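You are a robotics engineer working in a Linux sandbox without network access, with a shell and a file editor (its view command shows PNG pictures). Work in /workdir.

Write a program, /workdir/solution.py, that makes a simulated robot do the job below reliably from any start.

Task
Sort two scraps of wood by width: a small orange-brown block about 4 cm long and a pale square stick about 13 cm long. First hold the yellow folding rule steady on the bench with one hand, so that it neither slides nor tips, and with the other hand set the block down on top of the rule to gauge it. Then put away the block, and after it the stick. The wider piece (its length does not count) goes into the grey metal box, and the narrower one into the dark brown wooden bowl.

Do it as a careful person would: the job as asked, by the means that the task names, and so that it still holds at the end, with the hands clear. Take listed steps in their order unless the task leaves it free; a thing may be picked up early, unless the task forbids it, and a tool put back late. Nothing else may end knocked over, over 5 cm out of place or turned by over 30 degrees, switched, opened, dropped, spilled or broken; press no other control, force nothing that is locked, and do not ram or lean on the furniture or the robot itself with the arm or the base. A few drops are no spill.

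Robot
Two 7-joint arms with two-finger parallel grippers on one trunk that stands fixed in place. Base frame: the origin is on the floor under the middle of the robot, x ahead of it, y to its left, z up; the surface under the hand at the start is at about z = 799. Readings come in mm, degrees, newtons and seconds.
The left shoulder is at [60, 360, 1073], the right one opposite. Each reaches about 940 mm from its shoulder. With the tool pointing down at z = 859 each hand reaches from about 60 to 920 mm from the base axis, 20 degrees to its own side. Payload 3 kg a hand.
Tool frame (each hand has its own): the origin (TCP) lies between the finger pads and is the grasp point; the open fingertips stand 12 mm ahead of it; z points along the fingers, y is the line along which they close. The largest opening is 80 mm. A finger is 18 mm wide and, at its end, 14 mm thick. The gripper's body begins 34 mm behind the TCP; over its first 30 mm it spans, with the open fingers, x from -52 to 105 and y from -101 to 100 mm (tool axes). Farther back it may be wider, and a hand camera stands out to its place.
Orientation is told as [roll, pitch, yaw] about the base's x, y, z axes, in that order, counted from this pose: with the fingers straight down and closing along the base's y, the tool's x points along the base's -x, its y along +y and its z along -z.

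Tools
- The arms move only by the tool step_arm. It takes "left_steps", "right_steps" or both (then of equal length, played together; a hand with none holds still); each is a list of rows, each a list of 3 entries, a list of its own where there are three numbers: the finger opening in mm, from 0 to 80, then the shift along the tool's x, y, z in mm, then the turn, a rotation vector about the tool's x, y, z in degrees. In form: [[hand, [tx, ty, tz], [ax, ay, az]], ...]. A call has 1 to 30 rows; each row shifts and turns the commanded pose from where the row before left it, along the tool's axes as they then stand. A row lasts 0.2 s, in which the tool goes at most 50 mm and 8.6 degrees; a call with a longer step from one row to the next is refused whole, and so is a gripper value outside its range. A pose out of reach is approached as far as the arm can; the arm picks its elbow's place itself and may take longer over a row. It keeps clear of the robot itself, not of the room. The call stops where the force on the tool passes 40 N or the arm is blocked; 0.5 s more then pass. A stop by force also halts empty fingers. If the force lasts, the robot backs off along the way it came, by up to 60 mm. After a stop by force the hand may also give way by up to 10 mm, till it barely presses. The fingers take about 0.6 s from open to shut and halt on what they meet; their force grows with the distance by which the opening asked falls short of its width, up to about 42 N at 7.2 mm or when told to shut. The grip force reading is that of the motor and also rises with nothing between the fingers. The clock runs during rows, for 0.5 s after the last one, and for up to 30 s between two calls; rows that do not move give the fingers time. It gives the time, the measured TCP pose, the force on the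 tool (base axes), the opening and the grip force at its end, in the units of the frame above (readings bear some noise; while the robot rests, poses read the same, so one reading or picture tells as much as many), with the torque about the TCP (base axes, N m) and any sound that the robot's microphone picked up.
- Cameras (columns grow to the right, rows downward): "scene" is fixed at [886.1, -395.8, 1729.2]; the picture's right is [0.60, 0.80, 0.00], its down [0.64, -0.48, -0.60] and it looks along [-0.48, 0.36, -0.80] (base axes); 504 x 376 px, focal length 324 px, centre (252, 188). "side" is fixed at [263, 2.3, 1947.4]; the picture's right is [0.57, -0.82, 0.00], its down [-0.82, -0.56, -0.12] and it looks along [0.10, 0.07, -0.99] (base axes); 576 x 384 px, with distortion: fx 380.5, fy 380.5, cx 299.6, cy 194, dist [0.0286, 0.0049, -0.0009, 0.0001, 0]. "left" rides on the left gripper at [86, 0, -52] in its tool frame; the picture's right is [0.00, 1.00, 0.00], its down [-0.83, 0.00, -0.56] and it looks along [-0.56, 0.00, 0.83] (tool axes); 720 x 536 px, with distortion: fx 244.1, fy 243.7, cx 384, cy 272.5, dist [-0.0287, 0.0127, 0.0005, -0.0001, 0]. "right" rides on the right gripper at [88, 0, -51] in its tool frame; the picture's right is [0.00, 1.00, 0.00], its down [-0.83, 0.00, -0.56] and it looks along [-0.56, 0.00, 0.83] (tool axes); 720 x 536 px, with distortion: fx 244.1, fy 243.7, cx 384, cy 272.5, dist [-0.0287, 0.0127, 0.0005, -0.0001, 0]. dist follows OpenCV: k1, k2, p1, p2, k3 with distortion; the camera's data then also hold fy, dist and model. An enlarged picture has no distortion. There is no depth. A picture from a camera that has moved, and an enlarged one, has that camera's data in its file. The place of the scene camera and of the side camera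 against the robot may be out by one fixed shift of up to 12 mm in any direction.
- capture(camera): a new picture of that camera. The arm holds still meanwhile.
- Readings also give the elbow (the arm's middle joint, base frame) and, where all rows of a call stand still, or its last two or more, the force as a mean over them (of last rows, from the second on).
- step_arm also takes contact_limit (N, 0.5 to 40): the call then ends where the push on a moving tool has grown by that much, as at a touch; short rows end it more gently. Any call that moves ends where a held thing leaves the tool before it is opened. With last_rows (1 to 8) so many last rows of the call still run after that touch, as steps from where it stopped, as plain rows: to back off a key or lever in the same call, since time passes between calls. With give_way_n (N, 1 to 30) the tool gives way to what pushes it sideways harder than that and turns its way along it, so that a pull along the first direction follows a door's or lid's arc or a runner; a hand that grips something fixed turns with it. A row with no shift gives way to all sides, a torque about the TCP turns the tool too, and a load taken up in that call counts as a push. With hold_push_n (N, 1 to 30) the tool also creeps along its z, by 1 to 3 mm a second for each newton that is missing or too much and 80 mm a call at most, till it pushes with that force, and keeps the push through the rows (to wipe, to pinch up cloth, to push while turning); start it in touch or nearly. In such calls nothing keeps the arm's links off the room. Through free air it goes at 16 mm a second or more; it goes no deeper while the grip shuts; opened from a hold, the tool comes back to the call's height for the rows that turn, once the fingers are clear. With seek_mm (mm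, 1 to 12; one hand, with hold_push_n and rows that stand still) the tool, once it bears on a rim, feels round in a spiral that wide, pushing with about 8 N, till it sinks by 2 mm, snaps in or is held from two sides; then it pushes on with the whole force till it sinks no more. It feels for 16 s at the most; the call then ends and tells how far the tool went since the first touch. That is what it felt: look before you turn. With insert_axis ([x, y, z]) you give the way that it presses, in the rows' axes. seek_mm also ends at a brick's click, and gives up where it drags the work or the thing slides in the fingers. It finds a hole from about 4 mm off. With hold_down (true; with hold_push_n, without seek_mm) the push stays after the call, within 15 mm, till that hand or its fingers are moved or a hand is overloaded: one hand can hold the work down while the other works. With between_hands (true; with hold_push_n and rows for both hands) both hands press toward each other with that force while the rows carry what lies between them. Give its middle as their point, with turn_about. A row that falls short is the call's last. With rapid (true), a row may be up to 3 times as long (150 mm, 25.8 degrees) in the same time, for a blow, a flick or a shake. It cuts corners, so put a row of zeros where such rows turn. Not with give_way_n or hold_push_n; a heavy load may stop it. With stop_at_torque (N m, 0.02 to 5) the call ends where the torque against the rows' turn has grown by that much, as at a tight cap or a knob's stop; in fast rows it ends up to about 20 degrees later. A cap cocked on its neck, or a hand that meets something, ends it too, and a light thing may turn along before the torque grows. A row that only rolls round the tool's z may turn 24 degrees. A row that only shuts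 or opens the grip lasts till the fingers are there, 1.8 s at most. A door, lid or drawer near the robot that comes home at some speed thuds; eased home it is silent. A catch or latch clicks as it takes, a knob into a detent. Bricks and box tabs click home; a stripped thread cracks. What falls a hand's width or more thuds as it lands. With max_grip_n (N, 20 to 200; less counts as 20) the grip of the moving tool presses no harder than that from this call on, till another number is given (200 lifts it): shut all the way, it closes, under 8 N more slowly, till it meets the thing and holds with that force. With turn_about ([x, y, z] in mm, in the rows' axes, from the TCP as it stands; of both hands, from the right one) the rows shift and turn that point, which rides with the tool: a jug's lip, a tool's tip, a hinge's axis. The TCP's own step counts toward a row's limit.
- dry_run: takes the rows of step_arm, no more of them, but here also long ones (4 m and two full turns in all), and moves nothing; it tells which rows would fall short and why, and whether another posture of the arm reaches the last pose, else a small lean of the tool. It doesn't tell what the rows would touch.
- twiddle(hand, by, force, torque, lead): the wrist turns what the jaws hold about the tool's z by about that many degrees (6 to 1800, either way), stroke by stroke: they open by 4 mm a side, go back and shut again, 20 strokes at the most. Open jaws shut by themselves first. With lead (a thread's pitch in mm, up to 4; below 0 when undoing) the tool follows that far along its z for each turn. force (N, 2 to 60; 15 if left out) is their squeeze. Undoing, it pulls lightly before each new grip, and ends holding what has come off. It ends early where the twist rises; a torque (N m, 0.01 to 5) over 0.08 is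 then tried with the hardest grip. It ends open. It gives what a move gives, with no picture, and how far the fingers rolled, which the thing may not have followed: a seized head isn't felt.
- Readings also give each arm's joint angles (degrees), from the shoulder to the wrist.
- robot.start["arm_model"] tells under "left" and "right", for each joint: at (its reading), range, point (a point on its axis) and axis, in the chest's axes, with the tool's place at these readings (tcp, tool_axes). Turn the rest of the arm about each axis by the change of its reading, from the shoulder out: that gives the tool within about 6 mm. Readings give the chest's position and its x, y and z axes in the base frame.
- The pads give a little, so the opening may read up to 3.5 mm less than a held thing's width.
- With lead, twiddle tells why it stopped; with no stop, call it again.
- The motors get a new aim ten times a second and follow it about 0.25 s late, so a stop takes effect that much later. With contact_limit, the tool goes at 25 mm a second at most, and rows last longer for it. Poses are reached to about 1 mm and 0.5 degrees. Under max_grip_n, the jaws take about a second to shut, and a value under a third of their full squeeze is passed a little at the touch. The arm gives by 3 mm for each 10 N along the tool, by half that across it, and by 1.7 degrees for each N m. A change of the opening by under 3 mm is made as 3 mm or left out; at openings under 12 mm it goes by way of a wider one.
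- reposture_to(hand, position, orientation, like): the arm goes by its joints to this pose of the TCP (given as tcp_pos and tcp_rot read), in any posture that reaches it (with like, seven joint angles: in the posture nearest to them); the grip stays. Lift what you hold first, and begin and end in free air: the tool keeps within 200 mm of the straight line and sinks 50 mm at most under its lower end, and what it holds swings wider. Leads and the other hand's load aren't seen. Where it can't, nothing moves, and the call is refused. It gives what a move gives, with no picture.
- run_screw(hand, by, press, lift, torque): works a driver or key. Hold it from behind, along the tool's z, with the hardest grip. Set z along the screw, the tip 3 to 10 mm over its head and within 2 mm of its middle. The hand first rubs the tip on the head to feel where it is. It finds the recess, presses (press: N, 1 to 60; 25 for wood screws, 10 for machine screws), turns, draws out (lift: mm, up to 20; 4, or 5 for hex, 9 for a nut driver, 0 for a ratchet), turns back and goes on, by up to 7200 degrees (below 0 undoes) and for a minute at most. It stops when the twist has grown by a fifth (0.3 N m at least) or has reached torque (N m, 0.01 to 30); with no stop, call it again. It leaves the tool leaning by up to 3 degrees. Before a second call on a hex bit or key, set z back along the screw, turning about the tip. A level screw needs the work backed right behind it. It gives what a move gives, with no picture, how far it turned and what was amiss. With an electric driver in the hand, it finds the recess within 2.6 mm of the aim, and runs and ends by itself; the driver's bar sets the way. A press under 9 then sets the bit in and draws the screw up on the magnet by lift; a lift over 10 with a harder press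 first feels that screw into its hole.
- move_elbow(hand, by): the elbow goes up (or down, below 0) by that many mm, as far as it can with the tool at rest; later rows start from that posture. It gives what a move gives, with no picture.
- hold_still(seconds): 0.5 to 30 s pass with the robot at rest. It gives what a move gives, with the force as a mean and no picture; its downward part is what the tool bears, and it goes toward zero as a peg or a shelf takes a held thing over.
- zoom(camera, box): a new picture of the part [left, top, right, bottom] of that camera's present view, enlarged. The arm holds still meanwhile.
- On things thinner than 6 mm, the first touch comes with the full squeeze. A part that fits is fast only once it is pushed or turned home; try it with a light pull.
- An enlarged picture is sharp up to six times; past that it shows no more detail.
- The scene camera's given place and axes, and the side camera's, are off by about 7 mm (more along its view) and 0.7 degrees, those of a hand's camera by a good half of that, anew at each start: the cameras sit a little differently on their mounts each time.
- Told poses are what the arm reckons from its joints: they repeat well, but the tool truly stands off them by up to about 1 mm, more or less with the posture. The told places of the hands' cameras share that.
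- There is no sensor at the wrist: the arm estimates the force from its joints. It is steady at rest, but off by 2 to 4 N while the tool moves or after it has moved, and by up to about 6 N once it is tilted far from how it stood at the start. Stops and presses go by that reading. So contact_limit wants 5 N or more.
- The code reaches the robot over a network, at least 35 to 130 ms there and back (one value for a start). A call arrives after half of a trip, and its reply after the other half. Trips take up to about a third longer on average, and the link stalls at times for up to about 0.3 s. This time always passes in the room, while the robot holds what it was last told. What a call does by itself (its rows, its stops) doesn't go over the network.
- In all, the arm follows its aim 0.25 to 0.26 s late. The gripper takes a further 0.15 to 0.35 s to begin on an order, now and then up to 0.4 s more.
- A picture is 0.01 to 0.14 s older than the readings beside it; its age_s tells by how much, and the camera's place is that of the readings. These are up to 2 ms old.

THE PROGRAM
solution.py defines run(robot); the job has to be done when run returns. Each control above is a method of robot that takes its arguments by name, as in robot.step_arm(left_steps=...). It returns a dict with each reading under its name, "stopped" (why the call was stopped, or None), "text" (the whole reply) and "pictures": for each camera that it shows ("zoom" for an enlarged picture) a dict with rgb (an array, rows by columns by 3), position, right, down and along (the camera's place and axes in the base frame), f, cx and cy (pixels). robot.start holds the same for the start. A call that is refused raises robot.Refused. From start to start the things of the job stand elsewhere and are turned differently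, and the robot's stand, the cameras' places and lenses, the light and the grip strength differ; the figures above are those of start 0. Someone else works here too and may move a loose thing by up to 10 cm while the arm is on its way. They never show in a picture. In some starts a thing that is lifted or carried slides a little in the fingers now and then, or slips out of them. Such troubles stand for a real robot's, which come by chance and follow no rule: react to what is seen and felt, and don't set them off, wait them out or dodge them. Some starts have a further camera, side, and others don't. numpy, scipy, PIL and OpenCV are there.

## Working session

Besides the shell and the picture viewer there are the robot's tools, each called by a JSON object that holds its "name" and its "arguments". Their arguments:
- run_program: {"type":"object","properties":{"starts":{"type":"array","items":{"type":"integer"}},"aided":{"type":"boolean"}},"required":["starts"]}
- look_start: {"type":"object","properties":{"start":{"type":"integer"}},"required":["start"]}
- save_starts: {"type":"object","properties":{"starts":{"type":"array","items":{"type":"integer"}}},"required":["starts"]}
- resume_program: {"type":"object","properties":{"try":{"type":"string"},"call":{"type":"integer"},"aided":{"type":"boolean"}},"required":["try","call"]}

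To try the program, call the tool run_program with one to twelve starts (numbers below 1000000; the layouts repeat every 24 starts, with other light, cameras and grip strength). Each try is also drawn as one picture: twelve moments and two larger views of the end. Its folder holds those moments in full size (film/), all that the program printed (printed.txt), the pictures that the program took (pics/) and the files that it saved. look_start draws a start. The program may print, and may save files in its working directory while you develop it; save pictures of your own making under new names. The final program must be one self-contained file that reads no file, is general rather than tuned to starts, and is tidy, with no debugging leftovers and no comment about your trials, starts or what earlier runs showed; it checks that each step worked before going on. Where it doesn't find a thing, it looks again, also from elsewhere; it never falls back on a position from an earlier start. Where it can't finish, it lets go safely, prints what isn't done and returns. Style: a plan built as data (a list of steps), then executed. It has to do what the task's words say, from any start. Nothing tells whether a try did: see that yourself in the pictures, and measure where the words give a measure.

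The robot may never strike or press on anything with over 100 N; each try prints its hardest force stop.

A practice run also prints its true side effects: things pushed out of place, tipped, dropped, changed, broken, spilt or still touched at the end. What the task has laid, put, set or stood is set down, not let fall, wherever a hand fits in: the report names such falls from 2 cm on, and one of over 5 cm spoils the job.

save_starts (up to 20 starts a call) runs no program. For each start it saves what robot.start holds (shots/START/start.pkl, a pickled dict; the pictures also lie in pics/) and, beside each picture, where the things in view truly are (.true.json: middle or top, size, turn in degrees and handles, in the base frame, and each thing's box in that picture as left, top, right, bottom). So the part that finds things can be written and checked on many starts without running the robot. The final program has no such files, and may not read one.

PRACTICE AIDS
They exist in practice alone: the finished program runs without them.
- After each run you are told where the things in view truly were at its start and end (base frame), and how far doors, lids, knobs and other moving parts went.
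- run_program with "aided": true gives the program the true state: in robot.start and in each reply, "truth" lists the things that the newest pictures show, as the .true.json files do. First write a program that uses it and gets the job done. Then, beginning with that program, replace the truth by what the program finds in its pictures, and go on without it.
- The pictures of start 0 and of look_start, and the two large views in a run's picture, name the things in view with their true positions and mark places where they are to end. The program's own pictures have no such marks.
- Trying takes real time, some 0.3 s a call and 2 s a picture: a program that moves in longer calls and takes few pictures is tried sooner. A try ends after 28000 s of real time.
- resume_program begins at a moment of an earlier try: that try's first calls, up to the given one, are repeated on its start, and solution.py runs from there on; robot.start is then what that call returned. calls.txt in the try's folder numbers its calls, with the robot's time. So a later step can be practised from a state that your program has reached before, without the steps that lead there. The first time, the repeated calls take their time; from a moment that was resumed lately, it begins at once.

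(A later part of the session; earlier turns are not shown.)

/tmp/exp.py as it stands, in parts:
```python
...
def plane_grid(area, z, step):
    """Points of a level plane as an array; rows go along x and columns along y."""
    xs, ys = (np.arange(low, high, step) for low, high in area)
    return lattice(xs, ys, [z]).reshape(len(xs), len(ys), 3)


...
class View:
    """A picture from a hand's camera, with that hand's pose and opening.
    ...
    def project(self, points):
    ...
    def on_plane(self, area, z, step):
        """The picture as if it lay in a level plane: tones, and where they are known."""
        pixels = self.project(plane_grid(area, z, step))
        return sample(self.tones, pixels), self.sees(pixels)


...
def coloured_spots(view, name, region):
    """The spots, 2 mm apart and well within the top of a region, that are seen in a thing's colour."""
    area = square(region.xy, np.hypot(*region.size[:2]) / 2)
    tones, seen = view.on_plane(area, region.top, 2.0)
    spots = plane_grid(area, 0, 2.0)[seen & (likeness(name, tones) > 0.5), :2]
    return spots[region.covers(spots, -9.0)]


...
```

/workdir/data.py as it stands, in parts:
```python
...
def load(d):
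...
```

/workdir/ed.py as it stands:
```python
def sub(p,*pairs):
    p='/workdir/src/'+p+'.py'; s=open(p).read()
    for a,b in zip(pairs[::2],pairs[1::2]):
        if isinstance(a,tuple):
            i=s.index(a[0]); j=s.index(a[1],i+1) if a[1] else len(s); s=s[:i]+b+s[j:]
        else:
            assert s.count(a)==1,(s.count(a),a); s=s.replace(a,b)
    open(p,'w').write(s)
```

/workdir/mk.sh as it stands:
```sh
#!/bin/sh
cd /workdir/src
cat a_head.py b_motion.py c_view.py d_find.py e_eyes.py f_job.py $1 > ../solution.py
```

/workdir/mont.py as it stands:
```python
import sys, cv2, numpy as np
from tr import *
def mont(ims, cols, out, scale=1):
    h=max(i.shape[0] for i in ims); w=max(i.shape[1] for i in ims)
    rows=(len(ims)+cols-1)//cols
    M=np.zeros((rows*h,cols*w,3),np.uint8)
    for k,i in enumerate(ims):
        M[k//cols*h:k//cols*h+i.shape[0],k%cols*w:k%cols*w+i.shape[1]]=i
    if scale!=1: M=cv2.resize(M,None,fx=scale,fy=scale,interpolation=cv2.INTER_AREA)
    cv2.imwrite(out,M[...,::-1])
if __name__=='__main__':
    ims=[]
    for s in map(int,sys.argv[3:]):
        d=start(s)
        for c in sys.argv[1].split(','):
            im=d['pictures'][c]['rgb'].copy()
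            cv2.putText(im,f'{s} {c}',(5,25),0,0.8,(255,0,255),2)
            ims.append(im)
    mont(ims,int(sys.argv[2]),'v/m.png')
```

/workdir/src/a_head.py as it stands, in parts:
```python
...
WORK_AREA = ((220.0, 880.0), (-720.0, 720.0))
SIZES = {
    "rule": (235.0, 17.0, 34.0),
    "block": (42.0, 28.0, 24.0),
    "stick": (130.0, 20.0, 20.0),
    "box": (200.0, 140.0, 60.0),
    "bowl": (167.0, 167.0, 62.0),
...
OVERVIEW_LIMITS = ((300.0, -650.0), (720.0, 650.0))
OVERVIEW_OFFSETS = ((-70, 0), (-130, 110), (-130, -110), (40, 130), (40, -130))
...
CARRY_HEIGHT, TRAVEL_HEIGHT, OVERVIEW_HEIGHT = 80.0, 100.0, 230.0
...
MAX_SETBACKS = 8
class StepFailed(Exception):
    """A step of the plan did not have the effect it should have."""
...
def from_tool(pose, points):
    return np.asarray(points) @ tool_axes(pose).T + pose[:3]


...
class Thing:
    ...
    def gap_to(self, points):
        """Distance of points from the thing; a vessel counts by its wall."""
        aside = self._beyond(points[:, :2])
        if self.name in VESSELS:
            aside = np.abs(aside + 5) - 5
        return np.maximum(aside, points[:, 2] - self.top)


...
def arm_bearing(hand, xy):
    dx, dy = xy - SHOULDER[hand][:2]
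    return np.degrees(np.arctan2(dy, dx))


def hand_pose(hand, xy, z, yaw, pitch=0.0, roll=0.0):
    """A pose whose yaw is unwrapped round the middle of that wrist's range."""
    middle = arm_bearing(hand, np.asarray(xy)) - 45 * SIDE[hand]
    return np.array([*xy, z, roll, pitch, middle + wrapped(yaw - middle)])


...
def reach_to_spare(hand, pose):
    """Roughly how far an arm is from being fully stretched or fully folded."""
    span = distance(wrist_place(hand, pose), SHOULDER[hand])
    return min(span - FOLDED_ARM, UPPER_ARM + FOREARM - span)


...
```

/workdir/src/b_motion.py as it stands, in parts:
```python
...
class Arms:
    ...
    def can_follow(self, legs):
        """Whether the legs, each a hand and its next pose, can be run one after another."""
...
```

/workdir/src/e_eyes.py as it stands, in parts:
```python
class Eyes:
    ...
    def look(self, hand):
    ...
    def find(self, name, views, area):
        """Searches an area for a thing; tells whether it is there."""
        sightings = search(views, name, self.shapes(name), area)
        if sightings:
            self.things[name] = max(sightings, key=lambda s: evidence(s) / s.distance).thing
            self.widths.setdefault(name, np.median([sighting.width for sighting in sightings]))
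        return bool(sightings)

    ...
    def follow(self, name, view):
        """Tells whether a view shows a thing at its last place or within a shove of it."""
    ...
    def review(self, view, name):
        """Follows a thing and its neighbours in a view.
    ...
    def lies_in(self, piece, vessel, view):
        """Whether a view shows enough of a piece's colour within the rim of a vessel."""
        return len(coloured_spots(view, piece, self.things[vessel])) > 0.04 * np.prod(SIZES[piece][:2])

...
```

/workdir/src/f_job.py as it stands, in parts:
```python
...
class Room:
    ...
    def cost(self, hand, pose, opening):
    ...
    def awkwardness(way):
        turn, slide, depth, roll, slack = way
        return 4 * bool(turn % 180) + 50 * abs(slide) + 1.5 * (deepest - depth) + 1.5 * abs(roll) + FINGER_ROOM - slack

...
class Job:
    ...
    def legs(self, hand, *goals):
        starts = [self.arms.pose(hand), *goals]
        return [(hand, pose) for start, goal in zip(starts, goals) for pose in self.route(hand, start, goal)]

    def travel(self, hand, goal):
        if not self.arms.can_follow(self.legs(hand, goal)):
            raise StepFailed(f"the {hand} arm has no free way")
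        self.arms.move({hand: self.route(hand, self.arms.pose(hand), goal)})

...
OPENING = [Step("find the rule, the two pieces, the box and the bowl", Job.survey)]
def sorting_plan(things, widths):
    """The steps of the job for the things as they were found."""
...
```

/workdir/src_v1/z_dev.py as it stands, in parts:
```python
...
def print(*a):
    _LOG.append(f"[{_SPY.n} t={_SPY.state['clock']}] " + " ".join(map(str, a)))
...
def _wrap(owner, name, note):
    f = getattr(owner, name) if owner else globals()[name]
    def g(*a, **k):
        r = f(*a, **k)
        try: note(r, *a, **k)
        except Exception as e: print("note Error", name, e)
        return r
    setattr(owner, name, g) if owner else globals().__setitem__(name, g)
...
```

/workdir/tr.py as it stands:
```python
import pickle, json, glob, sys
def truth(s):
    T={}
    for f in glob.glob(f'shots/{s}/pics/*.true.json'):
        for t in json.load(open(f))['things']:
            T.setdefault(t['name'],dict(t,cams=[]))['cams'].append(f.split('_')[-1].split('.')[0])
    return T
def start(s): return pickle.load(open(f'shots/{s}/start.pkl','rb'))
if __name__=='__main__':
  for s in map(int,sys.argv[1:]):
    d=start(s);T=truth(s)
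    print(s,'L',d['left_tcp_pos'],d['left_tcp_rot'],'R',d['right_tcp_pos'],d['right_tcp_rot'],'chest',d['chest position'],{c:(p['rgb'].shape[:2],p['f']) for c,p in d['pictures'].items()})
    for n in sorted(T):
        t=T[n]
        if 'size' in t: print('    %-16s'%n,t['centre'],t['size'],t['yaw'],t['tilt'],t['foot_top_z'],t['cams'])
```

View /workdir/v/m.png

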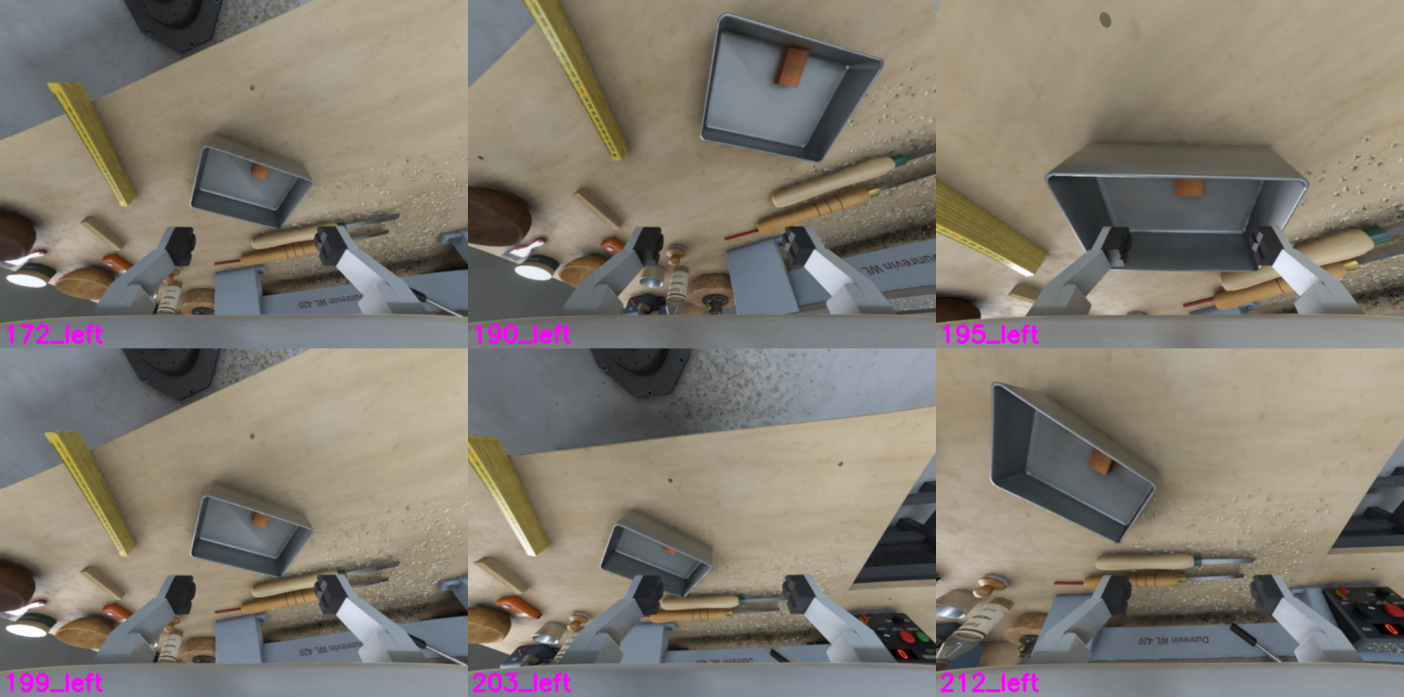

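```bash
cd /workdir && cat > sh.py <<'E'
import pickle,glob,numpy as np,sys
for d in sorted(glob.glob(sys.argv[1])):
    try: L=pickle.load(open(d+'/log.pkl','rb'))
    except Exception: continue
    L=[e for e in L if e['call']!='dry_run']
    for n in('box','bowl','rule'):
        P=[e for e in L if n in e['truth']]
        for i in range(1,len(P)):
            a,b=P[i-1],P[i]; c=np.array(a['truth'][n]['centre']); m=np.array(b['truth'][n]['centre'])-c
            if np.linalg.norm(m)>6:
                f=lambda e:f"{e['call'][:4]} t={e['state']['clock']} d={min(np.linalg.norm(np.array(e['state'][h+'_tcp_pos'])-c) for h in('left','right')):.0f}"
                print(d[5:],n,m[:2],'|',*[f(e)+' |' for e in P[max(i-3,0):i]],'->',f(b))
E
python sh.py 'runs/*'
```

```text
004_start11 bowl [7. 0.] | step t=108.8 d=33 | step t=112.1 d=26 | capt t=112.1 d=26 | -> step t=113.6 d=26
004_start5 box [88. -3.] | step t=4.7 d=320 | capt t=4.7 d=320 | capt t=4.7 d=320 | -> step t=8.4 d=211
005_start15 bowl [33. 42.] | step t=130.0 d=270 | step t=132.4 d=232 | capt t=132.4 d=232 | -> step t=138.1 d=160
005_start15 bowl [-10.   1.] | step t=142.1 d=120 | step t=143.0 d=120 | step t=144.9 d=120 | -> step t=146.9 d=111
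007_start16 box [-14. -77.] | capt t=6.9 d=282 | step t=23.6 d=221 | capt t=23.6 d=221 | -> step t=26.9 d=165
016_start31 box [ 10. -58.] | step t=186.1 d=204 | step t=190.2 d=204 | step t=192.5 d=79 | -> step t=195.1 d=79
```

```bash
cd /workdir && python - <<'E'
from ed import sub
sub('a_head',
'OVERVIEW_OFFSETS = ((-70, 0), (-130, 110), (-130, -110), (40, 130), (40, -130))','OVERVIEW_OFFSETS = ((-60, 0), (60, 0), (40, 130), (40, -130), (-130, -110), (-130, 110))',
'''BODY_BEHIND = 34.0
''','''BODY_BEHIND = 34.0
SIGHT_LINE = np.linspace([25.0, 0.0, -3.0], [86.0, 0.0, -85.0], 20)
''',
'MAX_SETBACKS = 8\n','')
sub('f_job',
'''        return tightness + 40 * tried + 6 * strain ** 2 + 0.2 * max(0, 20 - reach_to_spare(hand, pose))
''','''        return tightness + 40 * tried + 6 * strain ** 2 + 0.2 * max(0, 20 - reach_to_spare(hand, pose))

    def hides(self, pose):
        """Whether something stands between the camera and the grasp point as a hand comes down to a pose."""
        return any(thing.gap_to(from_tool(pose, SIGHT_LINE)).min() < 0 for thing in self.others)
''',
'''        cost = awkwardness(way) + room.cost(hand, pose, across + 2 * slack) + 0.02 * abs(pose[5] - yaw_now)
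''','''        cost = awkwardness(way) + room.cost(hand, pose, across + 2 * slack) + 0.02 * abs(pose[5] - yaw_now)
        cost += room.hides(pose) * 1000 / length
''',
('    def locate(self','    def close_in'),'''    def overviews(self, hand, name):
        """Yields views of a thing's last place, from above it and then from round it."""
        last = self.things[name].xy
        for offset in OVERVIEW_OFFSETS:
            xy = np.clip(last + offset, *OVERVIEW_LIMITS)
            pose = hand_pose(hand, xy, self.eyes.bench + OVERVIEW_HEIGHT, arm_bearing(hand, xy))
            if self.arms.can_follow(self.legs(hand, pose)):
                self.travel(hand, pose)
                yield self.eyes.look(hand)

    def locate(self, hand, name):
        views = []
        for view in self.overviews(hand, name):
            views.append(view)
            if name not in self.eyes.review(view, name) or self.eyes.find(name, views, WORK_AREA):
                return
        raise StepFailed(f"could not find the {name}")

''',
'''            self.locate(hand, vessel)
''','',
'''        if not self.eyes.lies_in(name, vessel, self.eyes.look(hand)):
''','''        if not any(self.eyes.lies_in(name, vessel, view) for view in self.overviews(hand, vessel)):
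''',
'''def execute(plan, job):
    """Works through a plan; gives the steps that are left undone."""''','''def execute(plan, job, patience):
    """Works through a plan, putting up with so many setbacks; gives the steps that are left undone."""''',
'setbacks > MAX_SETBACKS','setbacks > patience',
'execute(OPENING, job)','execute(OPENING, job, patience=2)',
'''        undone = [step.aim for step in execute(sorting_plan(job.things, job.eyes.widths), job)]
''','''        plan = sorting_plan(job.things, job.eyes.widths)
        undone = [step.aim for step in execute(plan, job, patience=8)]
''')
sub('e_eyes',
('    def lies_in','    def clutter'),'''    def lies_in(self, piece, vessel, view):
        """Whether a view shows a vessel, and enough of a piece's colour within its rim."""
        enough = 0.04 * np.prod(SIZES[piece][:2])
        return self.follow(vessel, view) and len(coloured_spots(view, piece, self.things[vessel])) > enough

''')
sub('z_dev','_wrap(None, "calibrate"','_wrap(Eyes, "lies_in", lambda r, eyes, p, v, view: print("  lies_in", p, r, len(coloured_spots(view, p, eyes.things[v]))))\n_wrap(None, "calibrate"')
E
./mk.sh z_dev.py && python -c "import solution"; du -sh runs shots; df -h . | tail -1
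```

```text
808M	runs
101M	shots
/dev/vda        252G  2.3G   79G   3% /
```

{"name": "save_starts", "arguments": {"starts": [2400,2401,2402,2403,2404,2405,2406,2407,2408,2409,2410,2411,2412,2413,2414,2415,2416,2417,2418,2419]}}

```text
shots/2400: start.pkl, pics/000_scene.true.json, pics/000_right.true.json, pics/000_left.true.json, pics/000_side.true.json
shots/2401: start.pkl, pics/000_scene.true.json, pics/000_right.true.json, pics/000_left.true.json, pics/000_side.true.json
shots/2402: start.pkl, pics/000_scene.true.json, pics/000_right.true.json, pics/000_left.true.json, pics/000_side.true.json
shots/2403: start.pkl, pics/000_scene.true.json, pics/000_right.true.json, pics/000_left.true.json, pics/000_side.true.json
shots/2404: start.pkl, pics/000_scene.true.json, pics/000_right.true.json, pics/000_left.true.json, pics/000_side.true.json
shots/2405: start.pkl, pics/000_scene.true.json, pics/000_right.true.json, pics/000_left.true.json, pics/000_side.true.json
shots/2406: start.pkl, pics/000_scene.true.json, pics/000_right.true.json, pics/000_left.true.json, pics/000_side.true.json
shots/2407: start.pkl, pics/000_scene.true.json, pics/000_right.true.json, pics/000_left.true.json, pics/000_side.true.json
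shots/2408: start.pkl, pics/000_scene.true.json, pics/000_right.true.json, pics/000_left.true.json, pics/000_side.true.json
shots/2409: start.pkl, pics/000_scene.true.json, pics/000_right.true.json, pics/000_left.true.json, pics/000_side.true.json
shots/2410: start.pkl, pics/000_scene.true.json, pics/000_right.true.json, pics/000_left.true.json, pics/000_side.true.json
shots/2411: start.pkl, pics/000_scene.true.json, pics/000_right.true.json, pics/000_left.true.json, pics/000_side.true.json
shots/2412: start.pkl, pics/000_scene.true.json, pics/000_right.true.json, pics/000_left.true.json, pics/000_side.true.json
shots/2413: start.pkl, pics/000_scene.true.json, pics/000_right.true.json, pics/000_left.true.json, pics/000_side.true.json
shots/2414: start.pkl, pics/000_scene.true.json, pics/000_right.true.json, pics/000_left.true.json, pics/000_side.true.json
shots/2415: start.pkl, pics/000_scene.true.json, pics/000_right.true.json, pics/000_left.true.json, pics/000_side.true.json
shots/2416: start.pkl, pics/000_scene.true.json, pics/000_right.true.json, pics/000_left.true.json, pics/000_side.true.json
shots/2417: start.pkl, pics/000_scene.true.json, pics/000_right.true.json, pics/000_left.true.json, pics/000_side.true.json
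shots/2418: start.pkl, pics/000_scene.true.json, pics/000_right.true.json, pics/000_left.true.json, pics/000_side.true.json
shots/2419: start.pkl, pics/000_scene.true.json, pics/000_right.true.json, pics/000_left.true.json, pics/000_side.true.json
```

{"name": "save_starts", "arguments": {"starts": [2424,2425,2426,2427,2428,2429,2430,2431,2432,2433,2434,2435,2436,2437,2438,2439,2440,2441,2442,2443]}}

```text
shots/2424: start.pkl, pics/000_scene.true.json, pics/000_right.true.json, pics/000_left.true.json, pics/000_side.true.json
shots/2425: start.pkl, pics/000_scene.true.json, pics/000_right.true.json, pics/000_left.true.json, pics/000_side.true.json
shots/2426: start.pkl, pics/000_scene.true.json, pics/000_right.true.json, pics/000_left.true.json, pics/000_side.true.json
shots/2427: start.pkl, pics/000_scene.true.json, pics/000_right.true.json, pics/000_left.true.json, pics/000_side.true.json
shots/2428: start.pkl, pics/000_scene.true.json, pics/000_right.true.json, pics/000_left.true.json, pics/000_side.true.json
shots/2429: start.pkl, pics/000_scene.true.json, pics/000_right.true.json, pics/000_left.true.json, pics/000_side.true.json
shots/2430: start.pkl, pics/000_scene.true.json, pics/000_right.true.json, pics/000_left.true.json, pics/000_side.true.json
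shots/2431: start.pkl, pics/000_scene.true.json, pics/000_right.true.json, pics/000_left.true.json, pics/000_side.true.json
shots/2432: start.pkl, pics/000_scene.true.json, pics/000_right.true.json, pics/000_left.true.json, pics/000_side.true.json
shots/2433: start.pkl, pics/000_scene.true.json, pics/000_right.true.json, pics/000_left.true.json, pics/000_side.true.json
shots/2434: start.pkl, pics/000_scene.true.json, pics/000_right.true.json, pics/000_left.true.json, pics/000_side.true.json
shots/2435: start.pkl, pics/000_scene.true.json, pics/000_right.true.json, pics/000_left.true.json, pics/000_side.true.json
shots/2436: start.pkl, pics/000_scene.true.json, pics/000_right.true.json, pics/000_left.true.json, pics/000_side.true.json
shots/2437: start.pkl, pics/000_scene.true.json, pics/000_right.true.json, pics/000_left.true.json, pics/000_side.true.json
shots/2438: start.pkl, pics/000_scene.true.json, pics/000_right.true.json, pics/000_left.true.json, pics/000_side.true.json
shots/2439: start.pkl, pics/000_scene.true.json, pics/000_right.true.json, pics/000_left.true.json, pics/000_side.true.json
shots/2440: start.pkl, pics/000_scene.true.json, pics/000_right.true.json, pics/000_left.true.json, pics/000_side.true.json
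shots/2441: start.pkl, pics/000_scene.true.json, pics/000_right.true.json, pics/000_left.true.json, pics/000_side.true.json
shots/2442: start.pkl, pics/000_scene.true.json, pics/000_right.true.json, pics/000_left.true.json, pics/000_side.true.json
shots/2443: start.pkl, pics/000_scene.true.json, pics/000_right.true.json, pics/000_left.true.json, pics/000_side.true.json
```

{"name": "save_starts", "arguments": {"starts": [240000,240001,240002,240003,240004,240005,240006,240007,240008,240009,240010,240011,240012,240013,240014,240015,240016,240017,240018,240019]}}

```text
shots/240000: start.pkl, pics/000_scene.true.json, pics/000_right.true.json, pics/000_left.true.json, pics/000_side.true.json
shots/240001: start.pkl, pics/000_scene.true.json, pics/000_right.true.json, pics/000_left.true.json, pics/000_side.true.json
shots/240002: start.pkl, pics/000_scene.true.json, pics/000_right.true.json, pics/000_left.true.json, pics/000_side.true.json
shots/240003: start.pkl, pics/000_scene.true.json, pics/000_right.true.json, pics/000_left.true.json, pics/000_side.true.json
shots/240004: start.pkl, pics/000_scene.true.json, pics/000_right.true.json, pics/000_left.true.json, pics/000_side.true.json
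shots/240005: start.pkl, pics/000_scene.true.json, pics/000_right.true.json, pics/000_left.true.json, pics/000_side.true.json
shots/240006: start.pkl, pics/000_scene.true.json, pics/000_right.true.json, pics/000_left.true.json, pics/000_side.true.json
shots/240007: start.pkl, pics/000_scene.true.json, pics/000_right.true.json, pics/000_left.true.json, pics/000_side.true.json
shots/240008: start.pkl, pics/000_scene.true.json, pics/000_right.true.json, pics/000_left.true.json, pics/000_side.true.json
shots/240009: start.pkl, pics/000_scene.true.json, pics/000_right.true.json, pics/000_left.true.json, pics/000_side.true.json
shots/240010: start.pkl, pics/000_scene.true.json, pics/000_right.true.json, pics/000_left.true.json, pics/000_side.true.json
shots/240011: start.pkl, pics/000_scene.true.json, pics/000_right.true.json, pics/000_left.true.json, pics/000_side.true.json
shots/240012: start.pkl, pics/000_scene.true.json, pics/000_right.true.json, pics/000_left.true.json, pics/000_side.true.json
shots/240013: start.pkl, pics/000_scene.true.json, pics/000_right.true.json, pics/000_left.true.json, pics/000_side.true.json
shots/240014: start.pkl, pics/000_scene.true.json, pics/000_right.true.json, pics/000_left.true.json, pics/000_side.true.json
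shots/240015: start.pkl, pics/000_scene.true.json, pics/000_right.true.json, pics/000_left.true.json, pics/000_side.true.json
shots/240016: start.pkl, pics/000_scene.true.json, pics/000_right.true.json, pics/000_left.true.json, pics/000_side.true.json
shots/240017: start.pkl, pics/000_scene.true.json, pics/000_right.true.json, pics/000_left.true.json, pics/000_side.true.json
shots/240018: start.pkl, pics/000_scene.true.json, pics/000_right.true.json, pics/000_left.true.json, pics/000_side.true.json
shots/240019: start.pkl, pics/000_scene.true.json, pics/000_right.true.json, pics/000_left.true.json, pics/000_side.true.json
```

{"name": "save_starts", "arguments": {"starts": [480,481,482,483,484,485,486,487,488,489,490,491,492,493,494,495,496,497,498,499]}}

```text
shots/480: start.pkl, pics/000_scene.true.json, pics/000_right.true.json, pics/000_left.true.json, pics/000_side.true.json
shots/481: start.pkl, pics/000_scene.true.json, pics/000_right.true.json, pics/000_left.true.json, pics/000_side.true.json
shots/482: start.pkl, pics/000_scene.true.json, pics/000_right.true.json, pics/000_left.true.json, pics/000_side.true.json
shots/483: start.pkl, pics/000_scene.true.json, pics/000_right.true.json, pics/000_left.true.json, pics/000_side.true.json
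shots/484: start.pkl, pics/000_scene.true.json, pics/000_right.true.json, pics/000_left.true.json, pics/000_side.true.json
shots/485: start.pkl, pics/000_scene.true.json, pics/000_right.true.json, pics/000_left.true.json, pics/000_side.true.json
shots/486: start.pkl, pics/000_scene.true.json, pics/000_right.true.json, pics/000_left.true.json, pics/000_side.true.json
shots/487: start.pkl, pics/000_scene.true.json, pics/000_right.true.json, pics/000_left.true.json, pics/000_side.true.json
shots/488: start.pkl, pics/000_scene.true.json, pics/000_right.true.json, pics/000_left.true.json, pics/000_side.true.json
shots/489: start.pkl, pics/000_scene.true.json, pics/000_right.true.json, pics/000_left.true.json, pics/000_side.true.json
shots/490: start.pkl, pics/000_scene.true.json, pics/000_right.true.json, pics/000_left.true.json, pics/000_side.true.json
shots/491: start.pkl, pics/000_scene.true.json, pics/000_right.true.json, pics/000_left.true.json, pics/000_side.true.json
shots/492: start.pkl, pics/000_scene.true.json, pics/000_right.true.json, pics/000_left.true.json, pics/000_side.true.json
shots/493: start.pkl, pics/000_scene.true.json, pics/000_right.true.json, pics/000_left.true.json, pics/000_side.true.json
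shots/494: start.pkl, pics/000_scene.true.json, pics/000_right.true.json, pics/000_left.true.json, pics/000_side.true.json
shots/495: start.pkl, pics/000_scene.true.json, pics/000_right.true.json, pics/000_left.true.json, pics/000_side.true.json
shots/496: start.pkl, pics/000_scene.true.json, pics/000_right.true.json, pics/000_left.true.json, pics/000_side.true.json
shots/497: start.pkl, pics/000_scene.true.json, pics/000_right.true.json, pics/000_left.true.json, pics/000_side.true.json
shots/498: start.pkl, pics/000_scene.true.json, pics/000_right.true.json, pics/000_left.true.json, pics/000_side.true.json
shots/499: start.pkl, pics/000_scene.true.json, pics/000_right.true.json, pics/000_left.true.json, pics/000_side.true.json
```

```bash
cd /workdir && export OMP_NUM_THREADS=1 OPENBLAS_NUM_THREADS=1 && cat > t14.py <<'E'
import tr,data,numpy as np,cv2,os,pickle
S=data.lib('a_head','b_motion','c_view','d_find')
N={"folding rule": "rule", "wood offcut": "block", "ash pen blank": "stick", "offcut tray": "box", "walnut bowl": "bowl"}
rows=[]
for s in sorted(map(int,os.listdir('shots'))):
    d=tr.start(s); T=tr.truth(s); T0=tr.truth(s%24)
    for n in N:
        if n in T and n in T0 and (np.abs(np.subtract(T[n]['centre'][:2],T0[n]['centre'][:2])).max()>3 or np.abs(np.subtract(T[n]['size'],T0[n]['size'])).max()>1.5): print('differs',s,n,T[n]['centre'],T0[n]['centre'],T[n]['size'])
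    for h in('left','right'):
        p=d['pictures'][h]; pose=np.array(d[h+'_tcp_pos']+d[h+'_tcp_rot'])
        v=S.View(p,pose,80.)
        t,seen=v.on_plane(((330,700),(-500,500)),800,4.)
        b=seen&(np.abs(t[...,1:]).max(2)<0.08)
        px=v.project(S.plane_grid(((330,700),(-500,500)),800,4.))[b].round().astype(int)
        rgb=p['rgb'].astype(np.float32); g=np.log(rgb[...,2]+6)-np.log(rgb[...,1]+6)
        noise=np.median(np.abs(g-cv2.GaussianBlur(g,(0,0),2))[px[:,1],px[:,0]])
        sat=(rgb[px[:,1],px[:,0],0]>248).mean()
        L=cv2.GaussianBlur(np.log(rgb.mean(2)+6),(0,0),0.7); L2=cv2.GaussianBlur(L,(0,0),2)
        gr=lambda L:np.percentile(np.hypot(*np.gradient(L)),99.7)
        rows.append((s,h,np.exp(v.bench_tone[0]),*v.bench_tone[1:],noise,sat,gr(L)/gr(L2),p['f'],np.std(t[b][:,0]),T['walnut bowl']['foot_top_z'][0] if 'walnut bowl' in T else 800))
names='bright rg gb noise sat sharp f shade bench'.split()
A=np.array([r[2:] for r in rows])
for k,n in enumerate(names):
    o=np.argsort(A[:,k]); f=lambda I:' '.join(f"{rows[i][0]}{rows[i][1][0]}:{A[i,k]:.3g}" for i in I)
    print(n,'med %.3g'%np.median(A[:,k]),'| lo',f(o[:4]),'| hi',f(o[-4:]))
E
python t14.py
```

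```text
bright med 173 | lo 7l:114 240000l:130 487l:131 240013r:131 | hi 2443r:219 2419r:221 2433r:224 2428r:227
rg med 0.13 | lo 2404r:0.0175 2406l:0.0191 2436r:0.0404 484r:0.0481 | hi 2410r:0.197 240019l:0.197 240016r:0.24 2400l:0.254
gb med 0.224 | lo 2411l:0.125 2406l:0.131 2408l:0.132 240007l:0.14 | hi 240016r:0.295 2414r:0.298 240008l:0.306 2400l:0.33
noise med 0.00446 | lo 485l:0.00262 484l:0.00266 2406l:0.0028 2434r:0.00285 | hi 2413l:0.00856 240004l:0.00861 2415r:0.00863 15l:0.00877
sat med 0 | lo 0l:0 0r:0 1l:0 1r:0 | hi 2428r:0.125 2443r:0.16 240003l:0.171 2433r:0.366
sharp med 2.01 | lo 491r:1.66 2402l:1.68 9r:1.69 5l:1.7 | hi 240000l:2.3 240016l:2.31 492l:2.31 2439l:2.31
f med 244 | lo 0l:244 0r:244 1l:244 1r:244 | hi 240018l:244 240018r:244 240019l:244 240019r:244
shade med 0.124 | lo 495r:0.0812 240005r:0.0829 2405r:0.0832 2429r:0.0877 | hi 240013r:0.188 2435l:0.19 240013l:0.19 481l:0.219
bench med 801 | lo 10l:791 10r:791 11l:791 11r:791 | hi 490r:810 490l:810 2402l:810 2402r:810
```

```bash
cd /workdir && python - <<'E'
import cv2
from mont import mont
ims=[]
for k in '2433r 240003l 2443r 2428r 2400l 2406l 240016r 481l 240013l 2402l 2404r 2413l'.split():
    im=cv2.imread(f"shots/{k[:-1]}/pics/000_{'left' if k[-1]=='l' else 'right'}.png")[...,::-1].copy(); cv2.putText(im,k,(5,525),0,1.2,(255,0,255),3); ims.append(im)
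mont(ims,4,'v/m.png',0.5)
E
```

```text
(no output)
```

View /workdir/v/m.png

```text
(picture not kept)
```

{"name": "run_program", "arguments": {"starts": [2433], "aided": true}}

```text
start 2433: the program ran to its end; ended at 180 s after 133 calls; force stops 0; side effects: none; picture: runs/021_start2433/film.png
truly, at the start (base frame, mm): folding rule middle [430.0, -130.0, 812.0], turned -67.0 degrees; wood offcut middle [686.0, 323.0, 807.0], turned 8.0 degrees; offcut tray middle [430.0, 462.0, 825.0], turned -145.0 degrees; ash pen blank middle [697.0, -245.0, 805.0], turned 158.0 degrees; walnut bowl middle [536.0, -455.0, 826.0], turned -92.0 degrees; meter power button middle [776.0, -355.0, 818.0], slid to -0.0 (shut 0.0, open 2.0); moisture meter middle [817.0, -352.0, 806.0], turned 4.0 degrees; felt buffer middle [883.0, -203.0, 819.0], turned -86.0 degrees; oil bottle cap middle [991.0, -251.0, 948.0], turned -86.0 degrees; skew scraper middle [784.0, 303.0, 812.0], turned 92.0 degrees
truly, at the end (base frame, mm): folding rule middle [430.0, -131.0, 812.0], turned -67.0 degrees; wood offcut middle [430.0, 463.0, 811.0], turned -55.0 degrees; offcut tray middle [430.0, 462.0, 825.0], turned -145.0 degrees; ash pen blank middle [535.0, -455.0, 837.0], turned 159.0 degrees; walnut bowl middle [536.0, -455.0, 826.0], turned -92.0 degrees; paint brush middle [689.0, -616.0, 802.0], turned -84.0 degrees
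truly, parts that move: meter power button slides from 0 (shut) to 2 (open) mm: -0 at the start, -0 to -0 on the way, -0 at the end; banjo lock lever turns from 0 (shut) to 70 (open) degrees: -0 at the start, -0 to -0 on the way, -0 at the end; tailstock lock lever turns from 0 (shut) to 80 (open) degrees: -0 at the start, -0 to -0 on the way, -0 at the end; tool rest lock handle turns from 0 (shut) to 50 (open) degrees: -0 at the start, -0 to -0 on the way, -0 at the end; tool rest stem slides from 0 (shut) to 35 (open) mm: -0 at the start, -0 to -0 on the way, -0 at the end; tool rest turns from 0 (shut) to -100 (open) degrees: -0 at the start, -0 to -0 on the way, -0 at the end; tool rest banjo slides from 0 (shut) to 85 (open) mm: 0 at the start, 0 to 0 on the way, 0 at the end; banjo clamp plate slides from 0 (shut) to 200 (open) mm: 0 at the start, 0 to 0 on the way, 0 at the end
```

```bash
cd /workdir && python sm.py 'runs/017*' | grep -v stances | cut -c1-200; grep "stick\|bowl\|lies_in" runs/017_start2433/dev.txt | cut -c1-130
```

```text
grep: runs/017_start2433/dev.txt: No such file or directory
```

```bash
cd /workdir && python sm.py 'runs/021*' | grep -v stances | cut -c1-200; grep "stick\|bowl\|lies_in" runs/021_start2433/dev.txt | cut -c1-110
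```

```text
021_start2433 bench 795.2(787) 795.6(572) 795 ev 1.11 1.17 0.74 0.78 1.13 133 t=180.0 DONE dryfail 0
[9 t=7.3]   search stick n 4 ev 0.74
[9 t=7.3]   find stick True err [-0.7 -0.1] yaw 0.7 top 0.4 q 1.18 seen 1.00
[9 t=7.3]   search bowl n 3 ev 1.13
[9 t=7.3]   find bowl True err [-2.4  0.4] yaw 0.0 top 0.4 q 1.39 seen 1.00
[35 t=52.8]   follow stick False err [-0.7 -0.1] yaw 0.7 top 0.4 q 0.72 seen 0.25
[35 t=52.8]   follow bowl False err [-2.4  0.4] yaw 0.0 top 0.4 q 0.00 seen 0.00
[61 t=84.7]   follow stick False err [-0.7 -0.1] yaw 0.7 top 0.4 q -0.04 seen 0.00
[96 t=137.5]   lies_in block True 237
[102 t=142.8]   confirm stick True err [-0.4 -0.1] yaw 0.5 top 0.4 q 1.00 seen 1.00
[102 t=142.8]   follow stick True err [-0.4 -0.1] yaw 0.5 top 0.4 q 1.00 seen 1.00
[102 t=142.8]   confirm bowl False err [-2.4  0.4] yaw 0.0 top 0.4 q 1.36 seen 0.36
[102 t=142.8]   follow bowl False err [-2.4  0.4] yaw 0.0 top 0.4 q 1.36 seen 0.36
[106 t=146.2]   confirm stick True err [-0.1  0.1] yaw 0.6 top 0.4 q 1.24 seen 1.00
[106 t=146.2]   follow stick True err [-0.1  0.1] yaw 0.6 top 0.4 q 1.24 seen 1.00
[106 t=146.2]   follow bowl False err [-2.4  0.4] yaw 0.0 top 0.4 q 0.00 seen 0.00
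[112 t=152.9]   confirm stick True err [0.3 0.4] yaw 0.5 top 0.4 q 1.19 seen 1.00
[116 t=159.4]   took stick [-1.   0.1  0.3  0.   0.   0. ] 19.4
[117 t=161.1] OK pick_up right stick 19.0 {'stick': ([698.0, -246.0, 824.0], 159.0, 0)}
[121 t=164.8]   confirm bowl True err [-1.4  0.2] yaw 0.0 top 0.4 q 1.38 seen 0.78
[121 t=164.8]   follow bowl True err [-1.4  0.2] yaw 0.0 top 0.4 q 1.38 seen 0.78
[131 t=178.1]   confirm bowl True err [-1.7 -0.1] yaw 0.0 top 0.4 q 1.34 seen 1.00
[131 t=178.1]   follow bowl True err [-1.7 -0.1] yaw 0.0 top 0.4 q 1.34 seen 1.00
[131 t=178.1]   lies_in stick True 428
[131 t=178.1] OK put_in right stick bowl {'stick': ([535.0, -455.0, 837.0], 159.0, 0), 'bowl': ([536.0, -455.0
```

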